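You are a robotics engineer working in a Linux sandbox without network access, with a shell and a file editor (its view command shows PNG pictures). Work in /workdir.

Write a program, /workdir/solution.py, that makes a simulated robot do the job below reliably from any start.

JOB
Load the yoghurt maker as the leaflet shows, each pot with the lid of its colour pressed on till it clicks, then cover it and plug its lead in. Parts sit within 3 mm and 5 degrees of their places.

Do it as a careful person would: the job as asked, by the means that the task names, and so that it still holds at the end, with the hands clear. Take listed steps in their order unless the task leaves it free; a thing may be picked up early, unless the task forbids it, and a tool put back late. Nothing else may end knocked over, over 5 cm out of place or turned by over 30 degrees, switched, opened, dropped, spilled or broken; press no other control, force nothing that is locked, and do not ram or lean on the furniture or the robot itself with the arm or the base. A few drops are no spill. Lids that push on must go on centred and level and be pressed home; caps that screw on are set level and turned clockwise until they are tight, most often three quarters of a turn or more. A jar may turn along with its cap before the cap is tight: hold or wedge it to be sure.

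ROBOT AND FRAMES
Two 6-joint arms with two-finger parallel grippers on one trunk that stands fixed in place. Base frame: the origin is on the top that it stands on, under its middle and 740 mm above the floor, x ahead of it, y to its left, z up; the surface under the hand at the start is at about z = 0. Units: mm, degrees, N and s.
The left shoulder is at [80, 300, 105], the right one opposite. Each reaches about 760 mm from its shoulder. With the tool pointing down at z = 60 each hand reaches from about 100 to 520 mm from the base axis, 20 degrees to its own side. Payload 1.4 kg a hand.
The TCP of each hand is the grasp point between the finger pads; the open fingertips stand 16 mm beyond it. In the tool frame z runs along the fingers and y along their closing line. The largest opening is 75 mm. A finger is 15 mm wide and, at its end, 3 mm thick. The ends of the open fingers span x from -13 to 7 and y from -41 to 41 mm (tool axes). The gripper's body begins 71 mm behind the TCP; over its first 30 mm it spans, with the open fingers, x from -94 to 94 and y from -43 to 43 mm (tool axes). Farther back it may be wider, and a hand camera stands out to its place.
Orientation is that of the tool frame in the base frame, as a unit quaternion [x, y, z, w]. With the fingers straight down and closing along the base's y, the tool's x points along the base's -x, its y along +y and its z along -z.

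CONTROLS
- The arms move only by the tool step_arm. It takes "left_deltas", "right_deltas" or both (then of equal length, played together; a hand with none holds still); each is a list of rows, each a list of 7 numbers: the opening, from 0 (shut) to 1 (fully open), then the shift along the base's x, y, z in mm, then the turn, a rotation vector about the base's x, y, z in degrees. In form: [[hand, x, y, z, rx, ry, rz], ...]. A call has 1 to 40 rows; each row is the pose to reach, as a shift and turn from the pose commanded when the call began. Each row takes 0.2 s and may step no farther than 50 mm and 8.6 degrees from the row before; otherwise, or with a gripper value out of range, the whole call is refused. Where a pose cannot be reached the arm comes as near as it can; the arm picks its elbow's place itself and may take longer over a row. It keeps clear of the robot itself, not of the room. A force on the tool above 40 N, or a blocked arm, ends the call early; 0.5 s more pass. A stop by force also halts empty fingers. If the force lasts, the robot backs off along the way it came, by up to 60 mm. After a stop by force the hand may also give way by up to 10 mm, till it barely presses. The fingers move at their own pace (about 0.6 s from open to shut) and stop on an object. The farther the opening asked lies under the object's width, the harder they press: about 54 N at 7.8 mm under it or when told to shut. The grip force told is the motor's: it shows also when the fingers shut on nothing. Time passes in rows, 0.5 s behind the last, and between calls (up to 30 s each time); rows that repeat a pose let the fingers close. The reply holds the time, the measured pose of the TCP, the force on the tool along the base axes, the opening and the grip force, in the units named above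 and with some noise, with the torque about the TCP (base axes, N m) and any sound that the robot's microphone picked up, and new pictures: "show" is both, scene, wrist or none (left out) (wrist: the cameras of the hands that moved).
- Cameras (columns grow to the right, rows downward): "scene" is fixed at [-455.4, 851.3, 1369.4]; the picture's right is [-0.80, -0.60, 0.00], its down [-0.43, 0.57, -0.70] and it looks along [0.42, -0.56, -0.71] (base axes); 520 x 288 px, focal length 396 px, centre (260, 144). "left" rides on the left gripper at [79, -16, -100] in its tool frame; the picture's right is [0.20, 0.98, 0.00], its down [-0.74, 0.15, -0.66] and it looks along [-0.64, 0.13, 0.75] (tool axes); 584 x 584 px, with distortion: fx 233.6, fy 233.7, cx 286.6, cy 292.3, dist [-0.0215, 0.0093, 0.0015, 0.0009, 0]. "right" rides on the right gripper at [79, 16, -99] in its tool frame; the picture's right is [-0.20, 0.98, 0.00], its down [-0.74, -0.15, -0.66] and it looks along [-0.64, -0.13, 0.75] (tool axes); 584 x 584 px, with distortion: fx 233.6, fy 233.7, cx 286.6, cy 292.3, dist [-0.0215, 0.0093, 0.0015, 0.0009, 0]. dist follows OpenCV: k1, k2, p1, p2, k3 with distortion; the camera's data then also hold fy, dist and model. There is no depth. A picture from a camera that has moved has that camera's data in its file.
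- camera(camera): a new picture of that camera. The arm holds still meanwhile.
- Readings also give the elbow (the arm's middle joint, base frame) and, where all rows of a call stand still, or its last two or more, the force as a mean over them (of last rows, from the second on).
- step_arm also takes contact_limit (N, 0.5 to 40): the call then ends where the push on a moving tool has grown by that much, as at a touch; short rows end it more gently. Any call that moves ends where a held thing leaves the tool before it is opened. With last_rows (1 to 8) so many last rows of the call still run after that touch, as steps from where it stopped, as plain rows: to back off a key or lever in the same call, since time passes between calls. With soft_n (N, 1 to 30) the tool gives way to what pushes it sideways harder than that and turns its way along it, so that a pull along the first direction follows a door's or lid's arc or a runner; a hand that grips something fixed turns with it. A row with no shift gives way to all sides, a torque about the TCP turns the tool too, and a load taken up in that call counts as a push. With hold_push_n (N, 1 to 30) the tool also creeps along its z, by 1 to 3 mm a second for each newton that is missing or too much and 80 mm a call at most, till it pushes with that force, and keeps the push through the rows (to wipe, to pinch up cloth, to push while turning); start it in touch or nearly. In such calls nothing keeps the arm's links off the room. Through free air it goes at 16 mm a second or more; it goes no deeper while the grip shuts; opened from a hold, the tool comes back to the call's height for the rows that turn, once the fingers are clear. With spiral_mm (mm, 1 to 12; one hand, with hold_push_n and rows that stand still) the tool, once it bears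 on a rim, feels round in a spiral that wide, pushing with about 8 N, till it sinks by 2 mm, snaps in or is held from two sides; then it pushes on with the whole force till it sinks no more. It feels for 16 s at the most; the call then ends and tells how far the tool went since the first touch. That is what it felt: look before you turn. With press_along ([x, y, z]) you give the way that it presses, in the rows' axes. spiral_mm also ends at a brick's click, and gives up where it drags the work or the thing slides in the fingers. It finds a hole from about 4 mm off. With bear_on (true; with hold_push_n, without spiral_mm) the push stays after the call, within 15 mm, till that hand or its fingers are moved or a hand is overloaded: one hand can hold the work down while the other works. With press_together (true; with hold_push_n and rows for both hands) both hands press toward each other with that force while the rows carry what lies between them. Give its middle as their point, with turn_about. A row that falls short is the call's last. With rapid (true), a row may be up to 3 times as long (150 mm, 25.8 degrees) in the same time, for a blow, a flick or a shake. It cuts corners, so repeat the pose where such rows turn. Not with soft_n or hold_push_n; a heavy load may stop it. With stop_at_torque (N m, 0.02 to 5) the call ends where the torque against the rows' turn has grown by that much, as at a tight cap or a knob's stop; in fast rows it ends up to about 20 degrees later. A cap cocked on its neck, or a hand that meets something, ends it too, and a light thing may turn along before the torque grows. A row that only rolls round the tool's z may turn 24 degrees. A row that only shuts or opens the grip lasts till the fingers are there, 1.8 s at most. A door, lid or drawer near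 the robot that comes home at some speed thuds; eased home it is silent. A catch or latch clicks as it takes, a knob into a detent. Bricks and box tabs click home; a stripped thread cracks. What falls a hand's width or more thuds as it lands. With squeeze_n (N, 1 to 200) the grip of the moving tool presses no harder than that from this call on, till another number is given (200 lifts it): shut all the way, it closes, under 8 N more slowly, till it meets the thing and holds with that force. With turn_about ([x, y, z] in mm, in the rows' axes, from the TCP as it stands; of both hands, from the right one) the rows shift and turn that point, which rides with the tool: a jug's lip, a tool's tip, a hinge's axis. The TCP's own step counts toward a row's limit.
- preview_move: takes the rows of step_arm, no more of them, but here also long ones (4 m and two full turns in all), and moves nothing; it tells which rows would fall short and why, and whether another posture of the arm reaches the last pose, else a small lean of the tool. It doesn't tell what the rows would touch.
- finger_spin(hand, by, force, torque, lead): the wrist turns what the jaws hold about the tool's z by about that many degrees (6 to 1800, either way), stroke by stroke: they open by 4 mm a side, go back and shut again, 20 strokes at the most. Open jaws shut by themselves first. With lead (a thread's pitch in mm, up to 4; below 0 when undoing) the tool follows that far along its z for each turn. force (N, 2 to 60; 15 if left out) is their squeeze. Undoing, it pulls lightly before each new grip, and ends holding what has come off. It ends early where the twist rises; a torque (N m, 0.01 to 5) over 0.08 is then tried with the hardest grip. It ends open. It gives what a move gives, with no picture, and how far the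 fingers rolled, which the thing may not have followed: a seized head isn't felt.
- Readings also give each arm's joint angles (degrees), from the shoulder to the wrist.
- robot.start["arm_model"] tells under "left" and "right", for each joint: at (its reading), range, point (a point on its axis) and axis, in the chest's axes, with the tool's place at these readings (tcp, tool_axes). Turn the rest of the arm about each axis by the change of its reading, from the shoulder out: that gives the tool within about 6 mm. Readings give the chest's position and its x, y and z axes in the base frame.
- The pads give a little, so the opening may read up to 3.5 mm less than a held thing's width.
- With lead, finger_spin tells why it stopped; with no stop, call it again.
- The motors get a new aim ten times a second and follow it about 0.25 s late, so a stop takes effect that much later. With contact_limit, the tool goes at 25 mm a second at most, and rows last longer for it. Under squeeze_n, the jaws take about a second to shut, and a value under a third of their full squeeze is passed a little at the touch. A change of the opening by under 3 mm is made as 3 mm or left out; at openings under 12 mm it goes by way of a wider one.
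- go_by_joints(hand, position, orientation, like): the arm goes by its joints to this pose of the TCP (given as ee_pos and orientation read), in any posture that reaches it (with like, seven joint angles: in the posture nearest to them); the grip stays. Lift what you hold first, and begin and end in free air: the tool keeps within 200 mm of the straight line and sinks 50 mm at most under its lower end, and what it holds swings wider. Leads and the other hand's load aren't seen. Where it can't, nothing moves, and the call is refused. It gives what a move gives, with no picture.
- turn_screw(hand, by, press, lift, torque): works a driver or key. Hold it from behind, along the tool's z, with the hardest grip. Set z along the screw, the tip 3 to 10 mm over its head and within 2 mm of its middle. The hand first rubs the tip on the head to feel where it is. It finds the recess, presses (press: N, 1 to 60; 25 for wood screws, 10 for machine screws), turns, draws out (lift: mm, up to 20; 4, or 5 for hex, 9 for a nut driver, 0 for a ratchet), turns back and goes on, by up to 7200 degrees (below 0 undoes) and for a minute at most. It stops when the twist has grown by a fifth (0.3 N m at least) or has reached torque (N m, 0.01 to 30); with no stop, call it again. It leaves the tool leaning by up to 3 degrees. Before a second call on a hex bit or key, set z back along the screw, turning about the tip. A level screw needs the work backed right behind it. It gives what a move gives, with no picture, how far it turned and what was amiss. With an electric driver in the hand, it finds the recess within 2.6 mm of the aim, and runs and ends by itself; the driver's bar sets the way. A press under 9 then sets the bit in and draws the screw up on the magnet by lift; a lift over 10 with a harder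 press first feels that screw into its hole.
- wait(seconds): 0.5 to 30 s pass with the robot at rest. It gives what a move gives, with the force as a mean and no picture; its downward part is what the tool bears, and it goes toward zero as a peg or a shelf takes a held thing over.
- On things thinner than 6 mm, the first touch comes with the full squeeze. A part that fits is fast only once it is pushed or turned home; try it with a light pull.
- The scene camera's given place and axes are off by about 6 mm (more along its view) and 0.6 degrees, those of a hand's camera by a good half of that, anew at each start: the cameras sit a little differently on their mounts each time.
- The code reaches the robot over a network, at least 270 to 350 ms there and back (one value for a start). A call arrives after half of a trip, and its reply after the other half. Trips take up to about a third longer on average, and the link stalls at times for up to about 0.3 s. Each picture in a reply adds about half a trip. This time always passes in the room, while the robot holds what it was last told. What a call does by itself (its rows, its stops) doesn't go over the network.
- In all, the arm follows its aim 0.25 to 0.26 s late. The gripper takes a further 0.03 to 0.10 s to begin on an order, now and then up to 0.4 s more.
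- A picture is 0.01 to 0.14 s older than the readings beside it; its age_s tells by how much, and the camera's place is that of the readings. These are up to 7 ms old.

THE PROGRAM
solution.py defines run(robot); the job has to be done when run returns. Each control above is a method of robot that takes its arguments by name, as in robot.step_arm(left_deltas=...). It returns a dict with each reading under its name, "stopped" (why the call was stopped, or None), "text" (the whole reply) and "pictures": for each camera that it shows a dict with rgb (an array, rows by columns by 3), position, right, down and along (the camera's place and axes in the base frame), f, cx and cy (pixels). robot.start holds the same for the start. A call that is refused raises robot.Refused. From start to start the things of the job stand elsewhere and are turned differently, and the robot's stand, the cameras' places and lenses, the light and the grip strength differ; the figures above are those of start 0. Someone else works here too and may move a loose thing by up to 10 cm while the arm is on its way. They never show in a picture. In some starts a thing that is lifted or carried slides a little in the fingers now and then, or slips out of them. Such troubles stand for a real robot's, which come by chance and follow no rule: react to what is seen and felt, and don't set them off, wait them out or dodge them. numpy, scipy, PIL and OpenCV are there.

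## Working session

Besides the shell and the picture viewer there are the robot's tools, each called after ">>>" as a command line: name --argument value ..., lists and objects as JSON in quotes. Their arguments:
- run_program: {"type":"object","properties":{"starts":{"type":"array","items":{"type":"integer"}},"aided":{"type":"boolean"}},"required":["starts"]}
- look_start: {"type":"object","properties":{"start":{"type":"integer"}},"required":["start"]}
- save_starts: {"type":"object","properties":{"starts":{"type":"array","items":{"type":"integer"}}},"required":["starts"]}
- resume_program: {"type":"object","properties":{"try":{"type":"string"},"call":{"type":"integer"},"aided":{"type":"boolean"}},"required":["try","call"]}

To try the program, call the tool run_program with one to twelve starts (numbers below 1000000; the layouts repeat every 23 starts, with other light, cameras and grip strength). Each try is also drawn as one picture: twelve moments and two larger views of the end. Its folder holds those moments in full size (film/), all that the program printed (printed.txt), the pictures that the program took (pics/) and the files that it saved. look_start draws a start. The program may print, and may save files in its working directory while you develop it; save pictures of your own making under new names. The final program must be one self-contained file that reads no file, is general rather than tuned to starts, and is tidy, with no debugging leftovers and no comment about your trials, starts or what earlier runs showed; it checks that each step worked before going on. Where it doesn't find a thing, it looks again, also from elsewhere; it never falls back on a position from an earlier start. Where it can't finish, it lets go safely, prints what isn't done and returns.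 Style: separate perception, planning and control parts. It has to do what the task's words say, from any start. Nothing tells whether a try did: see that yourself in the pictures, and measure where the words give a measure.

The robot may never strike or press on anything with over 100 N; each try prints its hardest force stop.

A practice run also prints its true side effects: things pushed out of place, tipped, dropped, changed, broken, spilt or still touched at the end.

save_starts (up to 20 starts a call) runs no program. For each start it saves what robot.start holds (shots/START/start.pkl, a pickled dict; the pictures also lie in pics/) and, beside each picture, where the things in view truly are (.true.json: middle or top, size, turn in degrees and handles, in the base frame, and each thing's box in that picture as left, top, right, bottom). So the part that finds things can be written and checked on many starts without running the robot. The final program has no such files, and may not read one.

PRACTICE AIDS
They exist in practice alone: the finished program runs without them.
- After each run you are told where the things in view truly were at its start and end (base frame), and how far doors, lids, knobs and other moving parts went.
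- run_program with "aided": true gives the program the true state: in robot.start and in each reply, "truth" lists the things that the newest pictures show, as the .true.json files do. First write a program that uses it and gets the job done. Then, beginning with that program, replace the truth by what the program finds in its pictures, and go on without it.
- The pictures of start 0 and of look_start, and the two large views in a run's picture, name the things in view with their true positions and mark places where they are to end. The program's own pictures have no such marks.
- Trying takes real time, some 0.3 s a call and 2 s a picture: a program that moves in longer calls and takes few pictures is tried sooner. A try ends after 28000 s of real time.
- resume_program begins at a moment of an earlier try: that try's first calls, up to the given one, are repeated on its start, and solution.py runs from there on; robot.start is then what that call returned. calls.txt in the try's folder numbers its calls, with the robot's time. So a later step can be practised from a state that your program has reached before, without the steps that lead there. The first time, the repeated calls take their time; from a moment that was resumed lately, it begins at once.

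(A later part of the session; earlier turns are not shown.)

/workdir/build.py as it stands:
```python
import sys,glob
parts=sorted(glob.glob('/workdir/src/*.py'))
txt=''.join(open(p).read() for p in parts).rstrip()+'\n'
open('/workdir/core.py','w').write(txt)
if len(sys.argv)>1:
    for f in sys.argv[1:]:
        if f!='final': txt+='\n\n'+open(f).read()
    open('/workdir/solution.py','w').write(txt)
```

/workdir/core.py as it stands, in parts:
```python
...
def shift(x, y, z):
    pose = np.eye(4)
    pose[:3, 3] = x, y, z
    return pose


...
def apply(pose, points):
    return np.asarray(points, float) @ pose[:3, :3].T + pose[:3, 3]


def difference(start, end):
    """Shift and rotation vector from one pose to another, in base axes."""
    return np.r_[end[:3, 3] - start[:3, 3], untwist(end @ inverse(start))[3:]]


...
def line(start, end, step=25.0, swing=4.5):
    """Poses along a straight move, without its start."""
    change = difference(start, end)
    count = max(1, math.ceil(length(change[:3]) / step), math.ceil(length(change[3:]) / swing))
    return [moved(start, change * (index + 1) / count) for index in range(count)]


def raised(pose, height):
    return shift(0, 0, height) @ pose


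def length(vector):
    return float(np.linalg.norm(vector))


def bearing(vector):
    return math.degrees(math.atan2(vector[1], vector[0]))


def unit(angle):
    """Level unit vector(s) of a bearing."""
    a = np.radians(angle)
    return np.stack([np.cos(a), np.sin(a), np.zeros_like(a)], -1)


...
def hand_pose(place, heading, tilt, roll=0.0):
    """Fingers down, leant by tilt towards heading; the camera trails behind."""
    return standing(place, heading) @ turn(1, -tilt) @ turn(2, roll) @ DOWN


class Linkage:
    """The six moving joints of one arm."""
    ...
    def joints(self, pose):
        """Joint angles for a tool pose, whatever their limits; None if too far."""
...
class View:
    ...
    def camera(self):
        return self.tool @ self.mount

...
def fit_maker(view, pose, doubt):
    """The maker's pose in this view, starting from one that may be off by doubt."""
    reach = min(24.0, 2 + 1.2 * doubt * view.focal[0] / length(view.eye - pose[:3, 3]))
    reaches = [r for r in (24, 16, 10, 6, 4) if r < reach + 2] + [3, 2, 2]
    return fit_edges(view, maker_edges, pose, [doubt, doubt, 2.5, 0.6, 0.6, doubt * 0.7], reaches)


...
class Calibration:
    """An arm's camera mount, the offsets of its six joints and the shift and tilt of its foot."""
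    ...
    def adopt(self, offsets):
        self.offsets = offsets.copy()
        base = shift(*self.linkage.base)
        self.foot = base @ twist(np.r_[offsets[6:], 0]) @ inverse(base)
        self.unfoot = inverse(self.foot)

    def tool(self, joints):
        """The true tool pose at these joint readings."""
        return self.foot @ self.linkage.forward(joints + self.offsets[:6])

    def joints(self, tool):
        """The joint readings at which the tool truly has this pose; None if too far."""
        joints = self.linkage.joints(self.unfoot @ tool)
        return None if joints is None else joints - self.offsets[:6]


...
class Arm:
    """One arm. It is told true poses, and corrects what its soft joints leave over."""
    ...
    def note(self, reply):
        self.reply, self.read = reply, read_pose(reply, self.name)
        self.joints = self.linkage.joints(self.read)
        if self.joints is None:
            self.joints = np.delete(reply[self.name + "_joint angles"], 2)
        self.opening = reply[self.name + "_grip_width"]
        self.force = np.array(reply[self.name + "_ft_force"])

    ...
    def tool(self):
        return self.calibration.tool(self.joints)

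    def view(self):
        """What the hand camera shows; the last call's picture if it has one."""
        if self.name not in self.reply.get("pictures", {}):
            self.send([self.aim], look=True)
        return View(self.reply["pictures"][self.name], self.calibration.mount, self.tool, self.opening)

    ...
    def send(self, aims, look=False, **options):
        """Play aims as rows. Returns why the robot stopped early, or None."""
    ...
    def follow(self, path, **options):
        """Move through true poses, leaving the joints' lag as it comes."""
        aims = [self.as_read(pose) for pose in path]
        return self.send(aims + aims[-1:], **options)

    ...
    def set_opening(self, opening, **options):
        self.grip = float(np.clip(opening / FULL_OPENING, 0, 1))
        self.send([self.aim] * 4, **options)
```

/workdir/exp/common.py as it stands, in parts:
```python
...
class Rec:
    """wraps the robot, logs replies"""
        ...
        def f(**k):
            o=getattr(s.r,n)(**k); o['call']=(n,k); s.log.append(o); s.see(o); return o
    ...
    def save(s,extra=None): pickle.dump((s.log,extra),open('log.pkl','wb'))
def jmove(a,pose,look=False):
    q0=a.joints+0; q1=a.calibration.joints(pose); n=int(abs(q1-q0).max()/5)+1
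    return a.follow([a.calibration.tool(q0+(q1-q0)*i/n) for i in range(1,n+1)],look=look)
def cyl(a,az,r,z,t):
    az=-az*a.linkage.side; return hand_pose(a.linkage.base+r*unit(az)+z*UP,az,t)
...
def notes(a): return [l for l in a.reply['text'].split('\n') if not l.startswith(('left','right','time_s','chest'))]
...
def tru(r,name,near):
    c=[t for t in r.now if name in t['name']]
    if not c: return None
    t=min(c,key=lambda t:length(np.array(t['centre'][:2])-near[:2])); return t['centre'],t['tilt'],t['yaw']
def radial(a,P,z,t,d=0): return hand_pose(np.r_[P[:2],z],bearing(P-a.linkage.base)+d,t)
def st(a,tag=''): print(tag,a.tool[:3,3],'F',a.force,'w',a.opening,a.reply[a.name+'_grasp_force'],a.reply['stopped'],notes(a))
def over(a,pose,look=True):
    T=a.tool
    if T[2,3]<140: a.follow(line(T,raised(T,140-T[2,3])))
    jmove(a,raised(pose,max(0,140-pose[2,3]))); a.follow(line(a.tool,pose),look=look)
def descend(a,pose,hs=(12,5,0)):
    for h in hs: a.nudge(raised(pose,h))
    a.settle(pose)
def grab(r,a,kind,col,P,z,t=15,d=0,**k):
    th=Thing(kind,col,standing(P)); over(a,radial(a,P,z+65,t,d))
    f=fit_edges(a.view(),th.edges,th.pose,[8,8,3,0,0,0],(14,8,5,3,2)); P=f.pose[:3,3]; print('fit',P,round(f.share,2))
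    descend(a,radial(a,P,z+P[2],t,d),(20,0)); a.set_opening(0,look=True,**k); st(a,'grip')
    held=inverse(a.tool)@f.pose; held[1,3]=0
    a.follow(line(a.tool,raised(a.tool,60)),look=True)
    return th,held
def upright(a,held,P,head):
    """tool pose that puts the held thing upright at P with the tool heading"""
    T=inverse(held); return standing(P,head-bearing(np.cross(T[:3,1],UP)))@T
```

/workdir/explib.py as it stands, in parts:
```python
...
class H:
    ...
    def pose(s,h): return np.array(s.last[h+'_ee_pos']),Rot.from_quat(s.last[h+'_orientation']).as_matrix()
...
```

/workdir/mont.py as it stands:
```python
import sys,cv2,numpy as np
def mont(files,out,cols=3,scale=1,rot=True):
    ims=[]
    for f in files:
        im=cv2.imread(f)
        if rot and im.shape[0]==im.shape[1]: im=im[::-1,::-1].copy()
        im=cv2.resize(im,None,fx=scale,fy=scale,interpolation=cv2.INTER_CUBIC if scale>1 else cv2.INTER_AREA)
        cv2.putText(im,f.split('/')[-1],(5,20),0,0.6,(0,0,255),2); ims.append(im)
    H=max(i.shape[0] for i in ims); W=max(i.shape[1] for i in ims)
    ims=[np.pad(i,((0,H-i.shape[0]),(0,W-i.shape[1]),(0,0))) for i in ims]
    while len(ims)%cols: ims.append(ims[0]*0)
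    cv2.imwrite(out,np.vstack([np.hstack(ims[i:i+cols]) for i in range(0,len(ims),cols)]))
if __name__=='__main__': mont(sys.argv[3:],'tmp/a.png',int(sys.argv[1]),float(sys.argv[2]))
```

View /workdir/tmp/a.png

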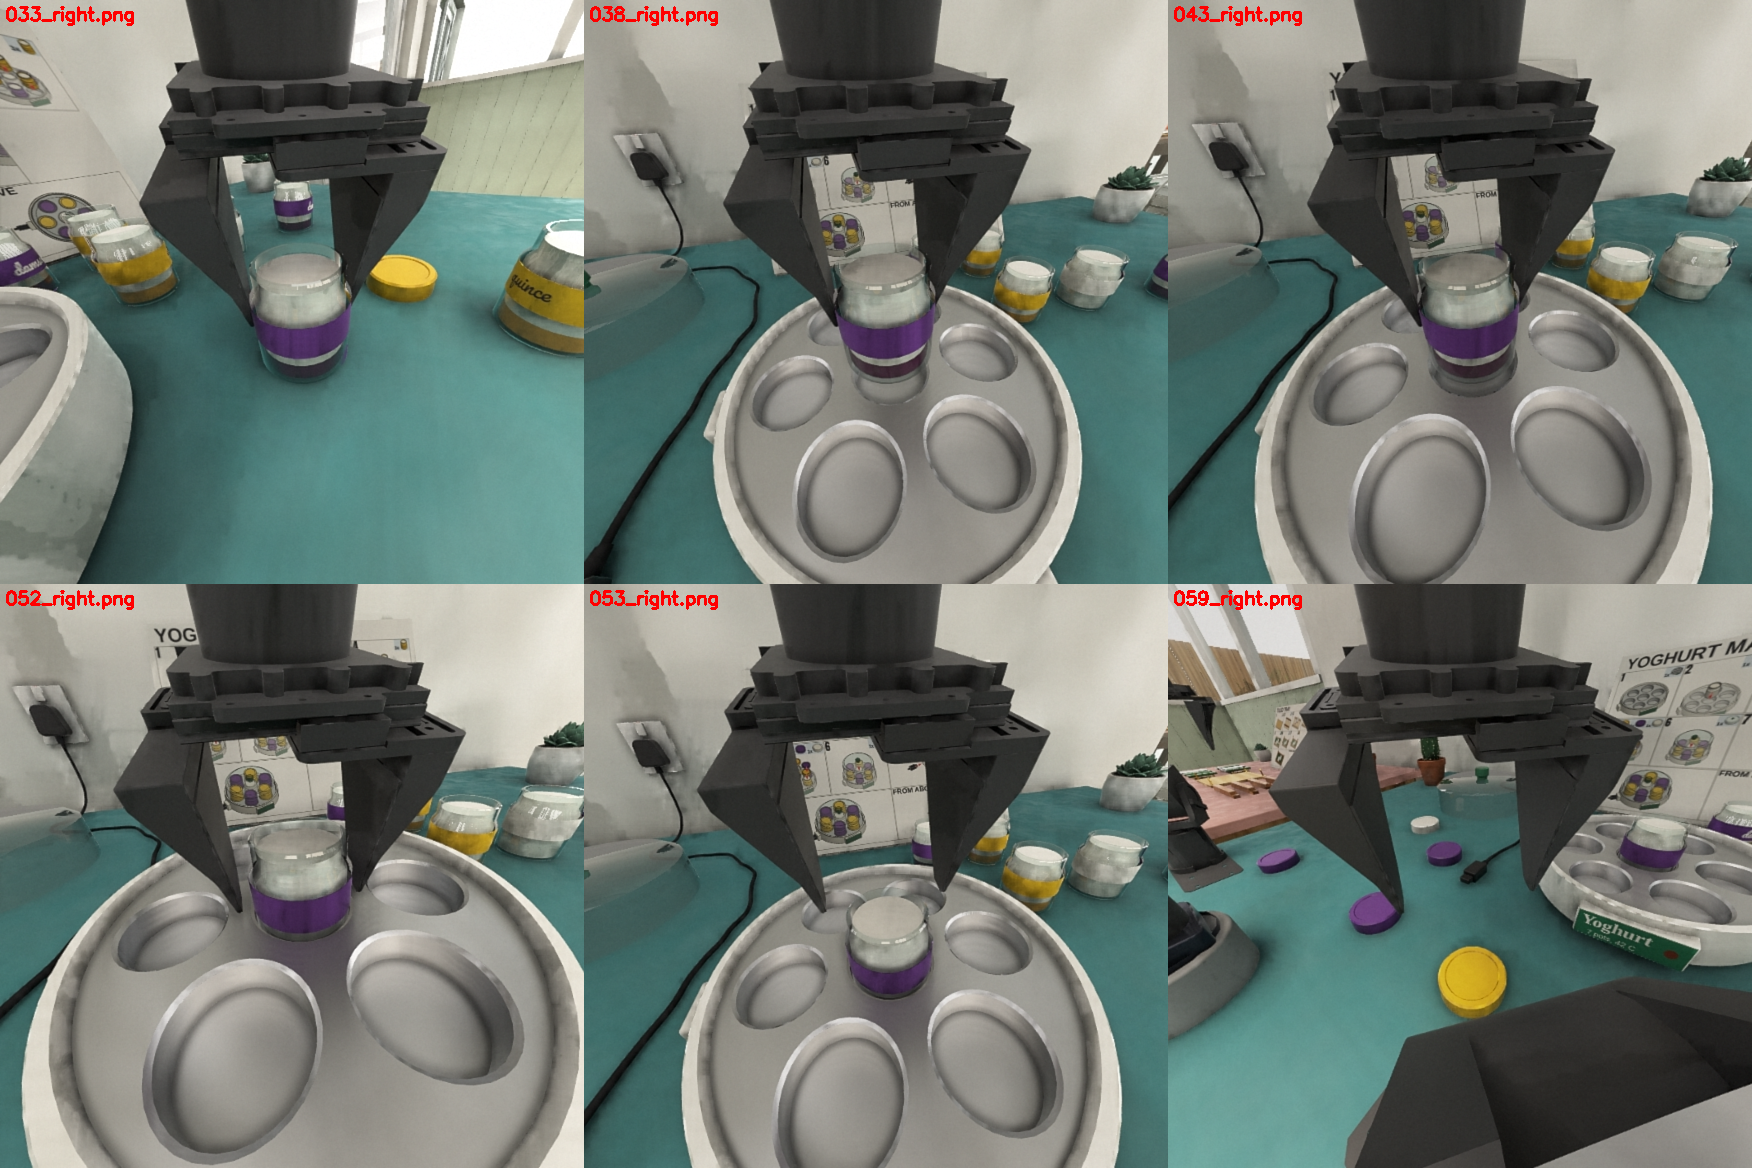

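```bash
cd /workdir && cat >> exp/common.py <<'E'
def resume(robot,f):
    r=Rec(robot); ex=pickle.load(open(f,'rb')); arms=[]
    for i,n in enumerate(('left','right')):
        a=Arm.__new__(Arm); a.robot,a.name=r,n; a.linkage=Linkage(n); a.calibration=Calibration(a.linkage)
        a.calibration.adopt(ex['off'][i]); a.calibration.mount=ex['mount'][i]; a.note(robot.start); a.aim=a.read; a.grip=a.opening/75 if robot.start[n+'_grasp_force']<5 else 0.; a.grip=min(a.grip,1.); arms.append(a)
    near=lambda kind,P:min([g for g in ex['G'] if g[0]==kind],key=lambda g:length(g[2][:2]-P))
    return r,arms[0],arms[1],ex,ex['M'],near
E
cat > exp/e4.py <<'E'
def run(robot):
    r,L,R,ex,M,near=resume(robot,'/workdir/runs/011_start1/cal.pkl'); a=R
    try:
        a.set_opening(75)
        s=near('lid',[293,-50]); th,held=grab(r,a,'lid',s[1],s[2],19); print(tru(r,'lid',a.tool[:3,3]),(a.tool@held)[:3,3])
        Z=88
        over(a,upright(a,held,M[:3,3]+[0,0,Z+25],0)); v=a.view(); v.blockers=[(a.tool@held,29,17),(M,29,Z)]; f=fit_maker(v,M,4); W=f.pose[:3,3];print(W,f.share,tru(r,'lid',a.tool[:3,3]),(a.tool@held)[:3,3])
        descend(a,upright(a,held,W+[0,0,Z+6],0)); a.view(); print(tru(r,'lid',a.tool[:3,3]),(a.tool@held)[:3,3]-W)
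        for k in range(14):
            o=a.send([raised(a.aim,-2.5)]*2); print((a.tool@held)[:3,3]-W,a.force,a.opening,notes(a))
            if o or 'click' in a.reply['text']: break
        a.view(); print(tru(r,'lid',a.tool[:3,3]))
        a.set_opening(70); a.follow(line(a.tool,raised(a.tool,50)),look=True); print(tru(r,'lid',a.tool[:3,3]))
        rows=[[1.,*map(float,difference(a.aim,cyl(a,0,rr,45,15)))] for rr in (300,200,180,160,140,120)]
        o=robot.preview_move(right_deltas=rows); print(o)
    finally: r.save(ex)
E
python3 build.py exp/common.py exp/e4.py; grep -n "" runs/011_start1/calls.txt | sed -n '34,42p'; ./py -c "
import pickle
L,ex=pickle.load(open('runs/011_start1/log.pkl','rb'))
for i,o in enumerate(L[33:43]): print(i+33,o['time_s'],o['right_ee_pos'],o['right_grip_width'])"
```

```text
34:34 81.4 s step_arm
35:35 82.7 s step_arm
36:36 83.9 s step_arm
37:37 85.2 s step_arm
38:38 86.5 s step_arm
39:39 88.4 s step_arm
40:40 90.1 s step_arm
41:41 92.2 s step_arm
42:42 93.6 s step_arm
33 80.1 [355.2, -299.3, 82.9] 52.9
34 81.4 [357.3, -298.8, 73.5] 52.9
35 82.7 [356.5, -299.4, 70.2] 52.9
36 83.9 [356.6, -298.9, 66.6] 52.9
37 85.2 [356.4, -299.6, 65.1] 52.9
38 86.5 [356.2, -299.3, 63.0] 52.9
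39 88.4 [356.2, -299.5, 58.7] 67.7
40 90.1 [358.3, -299.9, 106.8] 68.1
41 92.2 [357.3, -299.7, 107.4] 75.1
42 93.6 [359.7, -299.6, 136.3] 75.1
```

>>> resume_program --try "011_start1" --call 41 --aided true

```text
start 1: the program ran to its end; ended at 149 s after 38 calls; force stops 0; side effects: none; picture: runs/012_start1/film.png
truly, at the start (base frame, mm): yoghurt maker middle [352.0, -292.0, 26.0], turned -90.0 degrees; plain yoghurt pot middle [429.0, -564.0, 32.0], turned 51.0 degrees; damson yoghurt pot middle [263.0, -489.0, 32.0], turned 25.0 degrees; quince yoghurt pot middle [430.0, -472.0, 32.0], turned -16.0 degrees; damson yoghurt pot middle [538.0, -400.0, 32.0], turned -42.0 degrees; quince yoghurt pot middle [140.0, -585.0, 32.0], turned 128.0 degrees; damson yoghurt pot middle [405.0, -678.0, 32.0], turned -62.0 degrees; quince yoghurt pot middle [534.0, -484.0, 32.0], turned 98.0 degrees; clear cover middle [544.0, 38.0, 42.0], turned -92.0 degrees; white pot lid middle [363.0, 59.0, 8.0], turned -93.0 degrees; purple pot lid middle [136.0, 169.0, 8.0], turned -114.0 degrees; yellow pot lid middle [143.0, -206.0, 8.0], turned 25.0 degrees; purple pot lid middle [150.0, -69.0, 8.0], turned -96.0 degrees; yellow pot lid middle [234.0, -595.0, 8.0], turned 26.0 degrees; purple pot lid middle [293.0, -50.0, 8.0], turned -109.0 degrees; yellow pot lid middle [314.0, 162.0, 8.0], turned 149.0 degrees
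truly, at the end (base frame, mm): yoghurt maker middle [353.0, -293.0, 26.0], turned -90.0 degrees; plain yoghurt pot middle [429.0, -564.0, 32.0], turned 51.0 degrees; damson yoghurt pot middle [354.0, -300.0, 56.0], turned 70.0 degrees; quince yoghurt pot middle [430.0, -472.0, 32.0], turned -16.0 degrees; damson yoghurt pot middle [538.0, -400.0, 32.0], turned -42.0 degrees; damson yoghurt pot middle [405.0, -678.0, 32.0], turned -62.0 degrees; quince yoghurt pot middle [534.0, -484.0, 32.0], turned 98.0 degrees; clear cover middle [544.0, 38.0, 42.0], turned -92.0 degrees; white pot lid middle [363.0, 59.0, 8.0], turned -93.0 degrees; yellow pot lid middle [143.0, -206.0, 8.0], turned 25.0 degrees; purple pot lid middle [150.0, -69.0, 8.0], turned -96.0 degrees; yellow pot lid middle [234.0, -595.0, 8.0], turned 26.0 degrees; purple pot lid middle [354.0, -300.0, 84.0], turned -155.0 degrees; yellow pot lid middle [314.0, 162.0, 8.0], turned 149.0 degrees; lead plug middle [277.0, -120.0, 8.0], turned 90.0 degrees; leaflet middle [706.0, -372.0, 133.0], turned -91.0 degrees
: the arm would meet the robot's body; short by 7.0 mm and 0.0 degrees; no clear posture reaches the last pose from here; it does with the tool turned by [-21.0, 21.0, -5.0] degrees about the base axes)", 'truth': [{'name': 'yoghurt maker', 'centre': [353.0, -293.0, 26.0], 'size': [247.0, 237.0, 52.0], 'yaw': -90.0, 'tilt': 0, 'foot_top_z': [0.0, 52.0]}, {'name': 'plain yoghurt pot', 'centre': [429.0, -564.0, 32.0], 'size': [54.0, 54.0, 64.0], 'yaw': 51.0, 'tilt': 0, 'foot_top_z': [0.0, 64.0]}, {'name': 'damson yoghurt pot', 'centre': [354.0, -300.0, 56.0], 'size': [54.0, 54.0, 64.0], 'yaw': 70.0, 'tilt': 0, 'foot_top_z': [24.0, 88.0]}, {'name': 'quince yoghurt pot', 'centre': [430.0, -472.0, 32.0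], 'size': [54.0, 54.0, 64.0], 'yaw': -16.0, 'tilt': 0, 'foot_top_z': [0.0, 64.0]}, {'name': 'damson yoghurt pot', 'centre': [538.0, -400.0, 32.0], 'size': [54.0, 54.0, 64.0], 'yaw': -42.0, 'tilt': 0, 'foot_top_z': [0.0, 64.0]}, {'name': 'quince yoghurt pot', 'centre': [140.0, -585.0, 32.0], 'size': [54.0, 54.0, 64.0], 'yaw': 128.0, 'tilt': 0, 'foot_top_z': [0.0, 64.0]}, {'name': 'damson yoghurt pot', 'centre': [405.0, -678.0, 32.0], 'size': [54.0, 54.0, 64.0], 'yaw': -62.0, 'tilt': 0, 'foot_top_z': [0.0, 64.0]}, {'name': 'quince yoghurt pot', 'centre': [534.0, -484.0, 32.0], 'size': [54.0, 54.0, 64.0], 'yaw': 98.0, 'tilt': 0, 'foot_top_z': [0.0, 64.0]}, {'name': 'clear cover', 'centre': [544.0, 38.0, 42.0], 'size': [214.0, 214.0, 84.0], 'yaw': -92.0, 'tilt': 0, 'foot_top_z': [0.0, 84.0]}, {'name': 'white pot lid', 'centre': [363.0, 59.0, 8.0], 'size': [56.0, 56.0, 16.0], 'yaw': -93.0, 'tilt': 0, 'foot_top_z': [0.0, 16.0]}, {'name': 'purple pot lid', 'centre': [136.0, 169.0, 8.0], 'size': [56.0, 56.0, 16.0], 'yaw': -114.0, 'tilt': 0, 'foot_top_z': [0.0, 16.0]}, {'name': 'yellow pot lid', 'centre': [143.0, -206.0, 8.0], 'size': [56.0, 56.0, 16.0], 'yaw': 25.0, 'tilt': 0, 'foot_top_z': [0.0, 16.0]}, {'name': 'purple pot lid', 'centre': [150.0, -69.0, 8.0], 'size': [56.0, 56.0, 16.0], 'yaw': -96.0, 'tilt': 0, 'foot_top_z': [0.0, 16.0]}, {'name': 'yellow pot lid', 'centre': [234.0, -595.0, 8.0], 'size': [56.0, 56.0, 16.0], 'yaw': 26.0, 'tilt': 0, 'foot_top_z': [0.0, 16.0]}, {'name': 'purple pot lid', 'centre': [354.0, -300.0, 84.0], 'size': [56.0, 56.0, 16.0], 'yaw': -155.0, 'tilt': 0, 'foot_top_z': [77.0, 92.0]}, {'name': 'yellow pot lid', 'centre': [314.0, 162.0, 8.0], 'size': [56.0, 56.0, 16.0], 'yaw': 149.0, 'tilt': 0, 'foot_top_z': [0.0, 16.0]}], 'pictures': {}}
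```

```bash
cd /workdir && cut -c1-420 runs/012_start1/printed.txt; ./py mont.py 3 1 $(ls runs/012_start1/pics/*right.png | tail -6)
```

```text
fit [298.8 -52.7   0.1] 1.0
grip [298.1 -52.9  19.4] F [-1.3 -0.7 13.9] w 54.4 56.5 None []
([295.0, -48.0, 65.0], 0, -108.0) [299.4 -51.3  58.7]
[ 355.5 -305.     2.6] 0.7172774869109948 ([349.0, -301.0, 122.0], 1, -155.0) [ 350.9 -306.4  114.1]
([354.0, -300.0, 104.0], 1, -155.0) [ 0.5  0.3 93.8]
[ 0.4  0.2 91.3] [ 1.2 -0.1  0.2] 54.4 []
[-0.2  0.2 88.5] [ 1.3 -0.8  0.5] 54.4 []
[-0.1 -0.3 85.7] [1.4 0.1 0.6] 54.4 []
[ 0.8  0.7 84.3] [0.3 0.  0.8] 54.4 []
[ 0.7  0.5 81.8] [0.1 0.7 0.8] 54.4 []
[ 0.5  0.6 79.1] [ 0.7 -0.2 -0.1] 54.4 []
[ 1.2  0.5 77.2] [ 0.  -0.4  1.5] 54.4 []
[ 0.9 -0.3 75. ] [-1.3 -0.7  1. ] 54.4 []
[ 1.   0.2 74. ] [ 1.4  0.4 10.3] 54.4 []
[ 0.9  0.6 72.5] [-0.1  0.2 15.2] 54.4 ['heard: snap']
[ 0.9  0.3 72. ] [-2.4 -0.8 20. ] 54.4 []
[ 0.7  0.1 71.5] [-3.   0.2 22.4] 54.4 []
[ 0.4  0.3 68.8] [-2.4 -1.1 24.9] 54.4 []
[-1.1 -0.5 67.2] [-3.   0.3 26.9] 54.4 []
([354.0, -300.0, 84.0], 0, -155.0)
([354.0, -300.0, 84.0], 0, -155.0)
{'stopped': None, 'text': "right hand would fall short: row 3, 4, 5, 6 (row 3: the arm would meet the robot's body; short by 7.0 mm and 0.0 degrees; no clear posture reaches the last pose from here; it does with the tool turned by [-21.0, 21.0, -5.0] degrees about the base axes)", 'right hand would fall short': "row 3, 4, 5, 6 (row 3: the arm would meet the robot's body; short by 7.0 mm and 0.0 degrees; no clear post
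```

View /workdir/tmp/a.png

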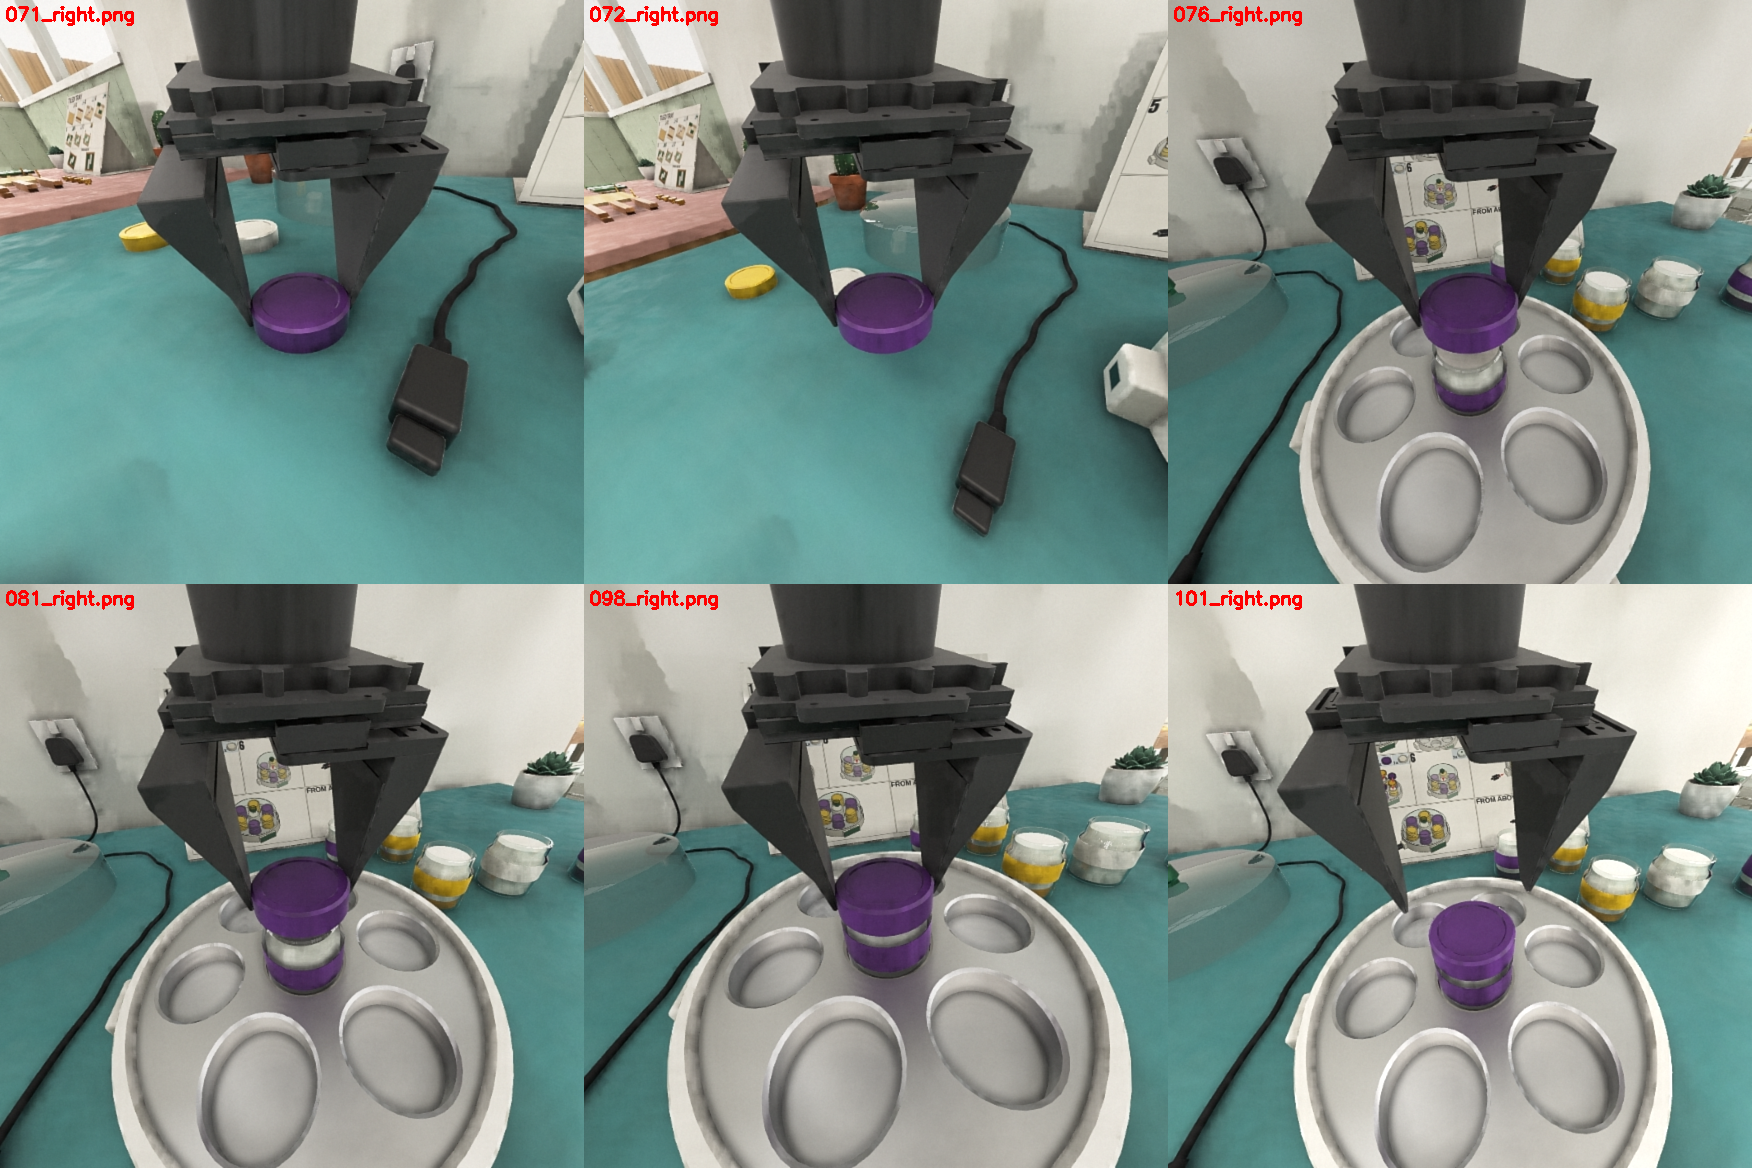

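```bash
cd /workdir
./py -c "
import pickle
L,ex=pickle.load(open('runs/012_start1/log.pkl','rb'))
for i,o in enumerate(L[3:12]): print(i+3,o['time_s'],o['right_ee_pos'],o['right_grip_width'],o['right_ft_force'],o['right_wrist_torque'])"
cat > exp/e5.py <<'E'
def run(robot):
    r,L,R,ex,M,near=resume(robot,'/workdir/runs/011_start1/cal.pkl'); a=L
    try:
        # drag a lid with shut fingers
        s=near('lid',[314,162]); P=s[2]; a.set_opening(0); u=unit(bearing(P-a.linkage.base)); hd=bearing(u)
        jmove(a,cyl(a,0,250,170,15))
        g=hand_pose(P+[0,0,60],hd,55,90); g=shift(*(P-apply(g,[0,0,16]))[:2],0)@g
        jmove(a,raised(g,80)); a.follow(line(a.tool,g),look=True); print(tru(r,'lid',P)); st(a)
        for k in range(14):
            a.send([raised(a.aim,-15 if k<2 else -3)]*2); 
            if a.force[2]>9: break
        st(a,'touch'); A=a.aim
        a.send(line(A,shift(*(-50*u))@A,8),look=True); st(a,'drag'); print(tru(r,'lid',P))
        a.follow(line(a.tool,raised(a.tool,100)),look=True); print(tru(r,'lid',P))
        # cover
        a.set_opening(75); jmove(a,cyl(a,0,250,170,15)); K=np.array([544,38,0.])
        over(a,radial(a,K,150,35)); print(tru(r,'cover',K)); a.follow(line(a.tool,radial(a,K,110,35)),look=True)
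        descend(a,radial(a,K,86,35),(10,0)); st(a); a.set_opening(0,look=True); st(a,'knob'); print(tru(r,'cover',K))
        a.follow(line(a.tool,raised(a.tool,40)),look=True); st(a,'lift'); print(tru(r,'cover',K))
        A=a.tool; a.follow(line(A,shift(-40,30,0)@A)+line(shift(-40,30,0)@A,A),look=True); print(tru(r,'cover',K))
        a.follow(line(a.tool,raised(a.tool,-38),8)); st(a); a.set_opening(75); a.follow(line(a.tool,raised(a.tool,70))); jmove(a,cyl(a,60,200,170,10))
        # views of plug and socket
        a=R; jmove(a,cyl(a,-20,250,170,15))
        for P,z,hd,t in (((277,-120),90,40,10),((277,-120),60,0,10),((277,-120),70,90,0),((277,-120),70,120,0),((356,-150),110,0,15),((356,-140),60,-60,10),((340,-130),70,-75,0)):
            T=hand_pose(np.r_[P,z],hd,t); print(a.calibration.joints(T),end=' '); over(a,T); print(notes(a))
    finally: r.save(ex)
E
python3 build.py exp/common.py exp/e5.py
```

```text
3 98.4 [292.8, -53.6, 139.1] 75.1 [-1.6, -1.9, -1.2] [-0.01, -0.04, 0.01]
4 100.1 [290.6, -56.6, 83.3] 75.1 [0.0, 0.1, 0.9] [-0.05, 0.07, -0.03]
5 102.2 [295.0, -50.8, 37.3] 75.1 [-0.3, -1.1, 0.6] [-0.03, 0.03, -0.02]
6 103.7 [292.8, -53.4, 16.9] 74.7 [-0.7, -0.6, 9.8] [0.04, 0.09, -0.04]
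7 105.0 [292.3, -53.2, 16.7] 74.7 [-0.6, 0.2, 12.1] [-0.03, 0.07, -0.01]
8 106.2 [293.1, -53.5, 16.5] 74.7 [-4.4, -3.1, 11.1] [0.0, 0.09, 0.0]
9 107.5 [293.2, -53.3, 16.5] 74.7 [-4.3, -3.9, 10.7] [0.06, 0.1, -0.02]
10 108.8 [293.7, -53.8, 16.7] 74.7 [-4.5, 1.5, 14.7] [-0.41, -0.25, -0.08]
11 110.1 [293.4, -53.6, 16.6] 74.7 [-3.9, -0.3, 16.2] [-0.28, -0.08, -0.14]
```

>>> resume_program --try "011_start1" --call 41 --aided true

```text
start 1: the program ran to its end; ended at 210 s after 56 calls; force stops 0; side effects: none; picture: runs/013_start1/film.png
truly, at the start (base frame, mm): yoghurt maker middle [352.0, -292.0, 26.0], turned -90.0 degrees; plain yoghurt pot middle [429.0, -564.0, 32.0], turned 51.0 degrees; damson yoghurt pot middle [263.0, -489.0, 32.0], turned 25.0 degrees; quince yoghurt pot middle [430.0, -472.0, 32.0], turned -16.0 degrees; damson yoghurt pot middle [538.0, -400.0, 32.0], turned -42.0 degrees; quince yoghurt pot middle [140.0, -585.0, 32.0], turned 128.0 degrees; damson yoghurt pot middle [405.0, -678.0, 32.0], turned -62.0 degrees; quince yoghurt pot middle [534.0, -484.0, 32.0], turned 98.0 degrees; clear cover middle [544.0, 38.0, 42.0], turned -92.0 degrees; white pot lid middle [363.0, 59.0, 8.0], turned -93.0 degrees; purple pot lid middle [136.0, 169.0, 8.0], turned -114.0 degrees; yellow pot lid middle [143.0, -206.0, 8.0], turned 25.0 degrees; purple pot lid middle [150.0, -69.0, 8.0], turned -96.0 degrees; yellow pot lid middle [234.0, -595.0, 8.0], turned 26.0 degrees; purple pot lid middle [293.0, -50.0, 8.0], turned -109.0 degrees; yellow pot lid middle [314.0, 162.0, 8.0], turned 149.0 degrees
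truly, at the end (base frame, mm): yoghurt maker middle [353.0, -293.0, 26.0], turned -90.0 degrees; damson yoghurt pot middle [354.0, -300.0, 56.0], turned 70.0 degrees; quince yoghurt pot middle [430.0, -472.0, 32.0], turned -16.0 degrees; quince yoghurt pot middle [140.0, -585.0, 32.0], turned 128.0 degrees; quince yoghurt pot middle [534.0, -484.0, 32.0], turned 98.0 degrees; clear cover middle [559.0, 19.0, 42.0], turned -75.0 degrees; white pot lid middle [363.0, 59.0, 8.0], turned -93.0 degrees; yellow pot lid middle [143.0, -206.0, 8.0], turned 25.0 degrees; purple pot lid middle [150.0, -69.0, 8.0], turned -96.0 degrees; yellow pot lid middle [234.0, -595.0, 8.0], turned 26.0 degrees; purple pot lid middle [293.0, -50.0, 8.0], turned -109.0 degrees; yellow pot lid middle [331.0, 152.0, 8.0], turned 148.0 degrees; lead plug middle [277.0, -120.0, 8.0], turned 90.0 degrees; black lead middle [619.0, -43.0, 14.0]; leaflet middle [706.0, -372.0, 133.0], turned -91.0 degrees
([314.0, 162.0, 8.0], 0, 149.0)
 [305.2 164.8  55.9] F [ 0.  -0.4  2.3] w 0.0 42.1 None []
touch [324.1 156.7  24.6] F [-3.6  2.4  9.2] w 0.0 41.4 None []
drag [324.1 156.7  24.6] F [-3.   0.2  8.6] w 0.0 41.9 None []
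([331.0, 151.0, 8.0], 0, 148.0)
([331.0, 152.0, 8.0], 0, 148.0)
([544.0, 38.0, 42.0], 0, -92.0)
 [543.8  38.2  85.9] F [-3.6  1.4  0.1] w 74.7 0.1 None []
knob [545.   38.5  86.7] F [ 1.6 -1.3  5.6] w 31.1 56.5 None []
([543.0, 35.0, 42.0], 0, -92.0)
lift [531.3  45.   95.4] F [ 0.5 -0.2 -2.8] w 31.1 56.7 None []
([530.0, 47.0, 49.0], 4, -88.0)
([530.0, 39.0, 46.0], 2, -81.0)
 [549.1  29.7  70.2] F [-7.1  1.8 21.5] w 31.8 56.9 None []
[ 38.7   3.8 108.4  59.   86.4  -3.1] []
[ 37.    5.  114.   54.3  92.6  34.7] []
[ 44.9  10.7 106.   64.4  86.5 -46.9] []
[ 47.2   6.6 110.8  63.7  86.5 -74.7] []
[26.2 10.1 96.8 60.8 93.2 23.6] []
[ 25.2  16.3 100.3  63.9  96.5  83.3] []
[ 22.9  12.3 104.3  64.7  86.6  96.1] []
```

```bash
cd /workdir && cat > tmp/lg.py <<'E'
from dev1 import *
np.set_printoptions(precision=1)
L=pickle.load(open(f'runs/{sys.argv[1]}/log.pkl','rb'))[0]; a,b=int(sys.argv[2]),int(sys.argv[3])
for i,o in enumerate(L):
    if a<=i<=b and 'call' in o:
        n,k=o['call']
        for h in ('left','right'):
            if h+'_deltas' in k:
                r=np.array(k[h+'_deltas']); print(i,o.get('time_s'),h[0],len(r),r[-1],'->',np.array(o[h+'_ee_pos']),o[h+'_grip_width'],np.array(o[h+'_ft_force']),np.delete(o[h+'_joint angles'],2) if len(sys.argv)>4 else '',o['stopped'] or '',[l[:200] for l in o['text'].split('\n') if ':' not in l or not (l.startswith(('left_','right_','time','chest')) or 'joints allow' in l)],{x:y for x,y in k.items() if 'deltas' not in x} or '')
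E
./py tmp/lg.py 013_start1 1 36 q
```

```text
1 94.2 l 4 [ 0.  0.  0.  0. -0.  0.  0.] -> [153.8 465.3 170.4] 0.0 [-0.6 -0.1 -0.3] [-60.2 -10.  102.9  84.3  90.3   0.1]  [] 
2 97.9 l 14 [   0.   152.3 -163.8   -4.7    5.3  -10.2  -63.6] -> [303.8 298.3 165.2] 0.0 [-1.1  0.9 -1.8] [  0.2  -8.1 102.1  72.7  88.9  -3. ]  [] 
3 102.6 l 18 [   0.    -5.4 -136.4  -33.   -54.6  -15.7   49.8] -> [301.1 166.  130. ] 0.0 [ 0.4 -1.1  0.2] [ 12.  -42.8 151.7  18.9  76.3  76. ]  [] 
4 104.5 l 5 [  0.   -1.   -0.1 -79.9   0.    0.   -0. ] -> [298.4 164.7  49. ] 0.0 [ 0.  -0.4  2.3] [ 12.2 -33.6 168.4  -7.1  76.   76.5]  [] {'show': 'wrist'}
5 106.0 l 2 [  0.   0.   0. -15.  -0.  -0.  -0.] -> [299.9 165.6  35.7] 0.0 [-0.4 -0.7  1.4] [ 11.9 -29.2 170.7 -13.8  75.9  76.6]  [] 
6 107.3 l 2 [  0.   0.   0. -15.  -0.  -0.  -0.] -> [300.  164.7  22. ] 0.0 [-0.5 -0.1  1.9] [ 11.8 -23.5 172.9 -21.9  75.4  76.7]  [] 
7 108.6 l 2 [ 0.  0.  0. -3. -0. -0. -0.] -> [301.7 163.4  21.4] 0.0 [-0.8  0.2  2.4] [ 12.  -22.  173.4 -24.7  75.4  76.7]  [] 
8 109.9 l 2 [ 0.  0.  0. -3. -0. -0. -0.] -> [304.  162.7  20.8] 0.0 [-1.1 -0.1  2.6] [ 11.9 -20.2 173.7 -27.6  75.2  76.8]  [] 
9 111.2 l 2 [ 0.  0.  0. -3. -0. -0. -0.] -> [304.6 162.3  20.4] 0.0 [0.1 0.6 3.7] [ 11.8 -19.3 174.1 -29.5  74.9  76.8]  [] 
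10 112.5 l 2 [ 0.  0.  0. -3. -0. -0. -0.] -> [305.7 161.6  19.8] 0.0 [-0.7  0.7  4.5] [ 11.9 -17.9 174.7 -32.2  74.8  77. ]  [] 
11 113.8 l 2 [ 0.  0.  0. -3. -0. -0. -0.] -> [307.1 160.3  19.6] 0.0 [-1.7  1.   5.7] [ 11.9 -16.3 174.9 -34.6  74.6  77.1]  [] 
12 115.0 l 2 [ 0.  0.  0. -3. -0. -0. -0.] -> [309.2 159.5  18.8] 0.0 [-1.6  0.2  6.5] [ 11.8 -14.2 175.1 -37.7  74.3  77.3]  [] 
13 116.3 l 2 [ 0.  0.  0. -3. -0. -0. -0.] -> [311.1 158.3  18.6] 0.0 [-1.4  0.5  6.8] [ 11.9 -12.5 175.1 -39.9  74.1  77.4]  [] 
14 117.6 l 2 [ 0.  0.  0. -3. -0. -0. -0.] -> [312.6 157.6  18.1] 0.0 [-1.8  0.5  6.6] [ 11.9 -11.  175.3 -42.   74.   77.5]  [] 
15 118.7 l 2 [ 0.  0.  0. -3. -0. -0. -0.] -> [312.7 157.6  18.1] 0.0 [-0.7  0.7  5.8] [ 11.9 -11.  175.3 -42.   74.   77.5]  ['left hand out of reach, approached as far as the arm can: row 1 (row 1: joint 3 at its end (1 is at the shoulder); short by 5.0 mm and 0.0 degrees)'] 
16 120.0 l 2 [ 0.  0.  0. -3. -0. -0. -0.] -> [315.9 157.1  18.1] 0.0 [-1.4 -0.1  6.2] [ 11.7  -9.2 175.  -44.   73.7  77.6]  [] 
17 121.2 l 2 [ 0.  0.  0. -3. -0. -0. -0.] -> [317.1 156.5  17.5] 0.0 [-3.6  2.4  9.2] [ 11.7  -7.8 175.  -45.8  73.5  77.7]  [] 
18 122.3 l 7 [  0.  -43.8  24.1   0.   -0.   -0.   -0. ] -> [317.1 156.5  17.5] 0.0 [-3.   0.2  8.6] [ 11.7  -7.7 175.  -45.8  73.5  77.7]  ['left hand out of reach, approached as far as the arm can: row 1 (row 1: joint 3 at its end (1 is at the shoulder); short by 9.0 mm and 0.0 degrees)'] {'show': 'wrist'}
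19 124.4 l 5 [ 0.   1.3  0.1 99.6 -0.  -0.   0. ] -> [307.2 163.   96.8] 0.0 [ 0.5  0.1 -0.6] [ 11.4 -38.4 159.    6.3  74.5  76.3]  [] {'show': 'wrist'}
20 126.8 l 4 [ 1.  0.  0.  0. -0.  0.  0.] -> [307.  163.8  95.4] 74.7 [-0.4 -1.  -0.7] [ 11.2 -38.2 158.9   6.7  74.5  76.3]  [] 
21 131.3 l 18 [  1.  -12.8 144.4  48.8  59.6  18.5 -46.8] -> [293.8 306.3 143.1] 74.7 [-1.  -0.1 -0.7] [  2.3 -12.4 110.9  66.6  95.3   0. ]  [] 
22 135.4 l 16 [   1.   235.1 -260.6  -22.4   -5.2  -19.6  -28. ] -> [527.3  51.  118.7] 74.7 [-2.9  1.2 -1.4] [30.2 37.8 59.5 48.8 96.5 -0.7]  [] 
23 137.1 l 3 [ 1. -0.  0.  0.  0.  0. -0.] -> [529.7  47.  121.1] 74.7 [ 1.1 -0.2  1. ] [30.5 37.8 59.5 47.8 96.8 -0.7]  [] {'show': 'wrist'}
24 138.8 l 3 [  1.   -0.5  -0.  -40.    0.    0.   -0. ] -> [525.9  50.4  81. ] 74.7 [-2.4  1.5  0. ] [30.3 36.9 69.7 39.2 96.6 -0.7]  [] {'show': 'wrist'}
25 140.5 l 3 [  1.   14.2 -10.    8.5  -4.2   2.7  -4.3] -> [545.1  37.5  91.3] 74.7 [-3.6  1.8 -0.5] [28.4 42.  59.1 43.6 89.2 -3. ]  [] 
26 142.0 l 3 [  1.   -5.1   2.9 -11.8   0.5   1.2  -0. ] -> [535.8  41.7  76.6] 74.7 [ 1.1 -1.9  5.3] [28.4 41.8 61.9 43.5 88.9 -3. ]  [] 
27 143.3 l 2 [ 1.   4.2 -1.3  2.9 -0.4 -1.1  0.1] -> [539.1  40.5  79.9] 74.7 [-2.3  0.5 -0.5] [28.4 41.9 61.3 43.2 88.9 -3.1]  [] 
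28 144.6 l 2 [ 1.   0.9 -0.1 -0.4 -0.  -0.  -0. ] -> [539.8  40.6  79.4] 74.7 [-3.6  1.4  0.1] [28.3 42.  61.2 43.1 88.9 -3.1]  [] 
29 146.6 l 4 [ 0.  0.  0.  0. -0. -0. -0.] -> [541.   40.9  80.2] 31.1 [ 1.6 -1.3  5.6] [28.2 41.9 61.2 42.9 88.9 -3.2]  [] {'show': 'wrist'}
30 148.3 l 3 [  0.  -12.9   9.1  17.3   4.2  -2.7   4. ] -> [527.3  47.5  89. ] 31.1 [ 0.5 -0.2 -2.8] [30.2 37.6 66.7 41.6 95.4 -1.2]  [] {'show': 'wrist'}
31 150.8 l 7 [  0.  -14.2   6.6 -31.2   3.7  -2.2   3.4] -> [525.4  41.2  80.5] 31.4 [-3.5  2.4  8.5] [ 32.2  33.5  77.6  29.8 100.9   3.3]  [] {'show': 'wrist'}
32 153.1 l 6 [  0.   -2.3  -6.3 -46.5  -1.5  -5.7   4.7] -> [545.   32.3  63. ] 31.8 [-7.1  1.8 21.5] [ 34.5  32.8  90.    6.9 110.3   5.4]  [] 
33 155.0 l 4 [ 1.  0.  0.  0.  0. -0. -0.] -> [551.9  24.2  67.2] 74.4 [-1.   1.7 14.8] [ 34.4  33.1  90.3   3.5 109.6   7.5]  [] 
34 157.1 l 6 [  1.   27.7 -16.9  94.6  -5.6 -14.4   7. ] -> [540.8  29.5 111.5] 74.7 [ 2.   0.4 -1.4] [ 36.5  29.3  86.1  12.6 116.9   9.3]  [] 
35 162.4 l 22 [   1.  -396.4  447.1   30.   -23.    44.2   69.1] -> [146.1 481.3 143.3] 74.7 [1.  1.4 1.1] [-58.9 -15.2 112.9  72.3  96.4  -1.6]  [] 
36 164.5 r 6 [  1.  -64.5  89.3  59.7  -0.    1.2  19.9] -> [ 292.5 -210.7  166.6] 75.1 [1.  0.2 1.2] [ 19.   -7.3 101.2  72.5  86.1  -3.2]  [] 
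```

```bash
cd /workdir && ./py mont.py 3 1 $(ls runs/013_start1/pics/*left.png | tail -5 | head -3) $(ls runs/013_start1/pics/*right.png | tail -7 | sed -n '2p;3p;4p;5p;6p;7p')
```

```text
(no output)
```

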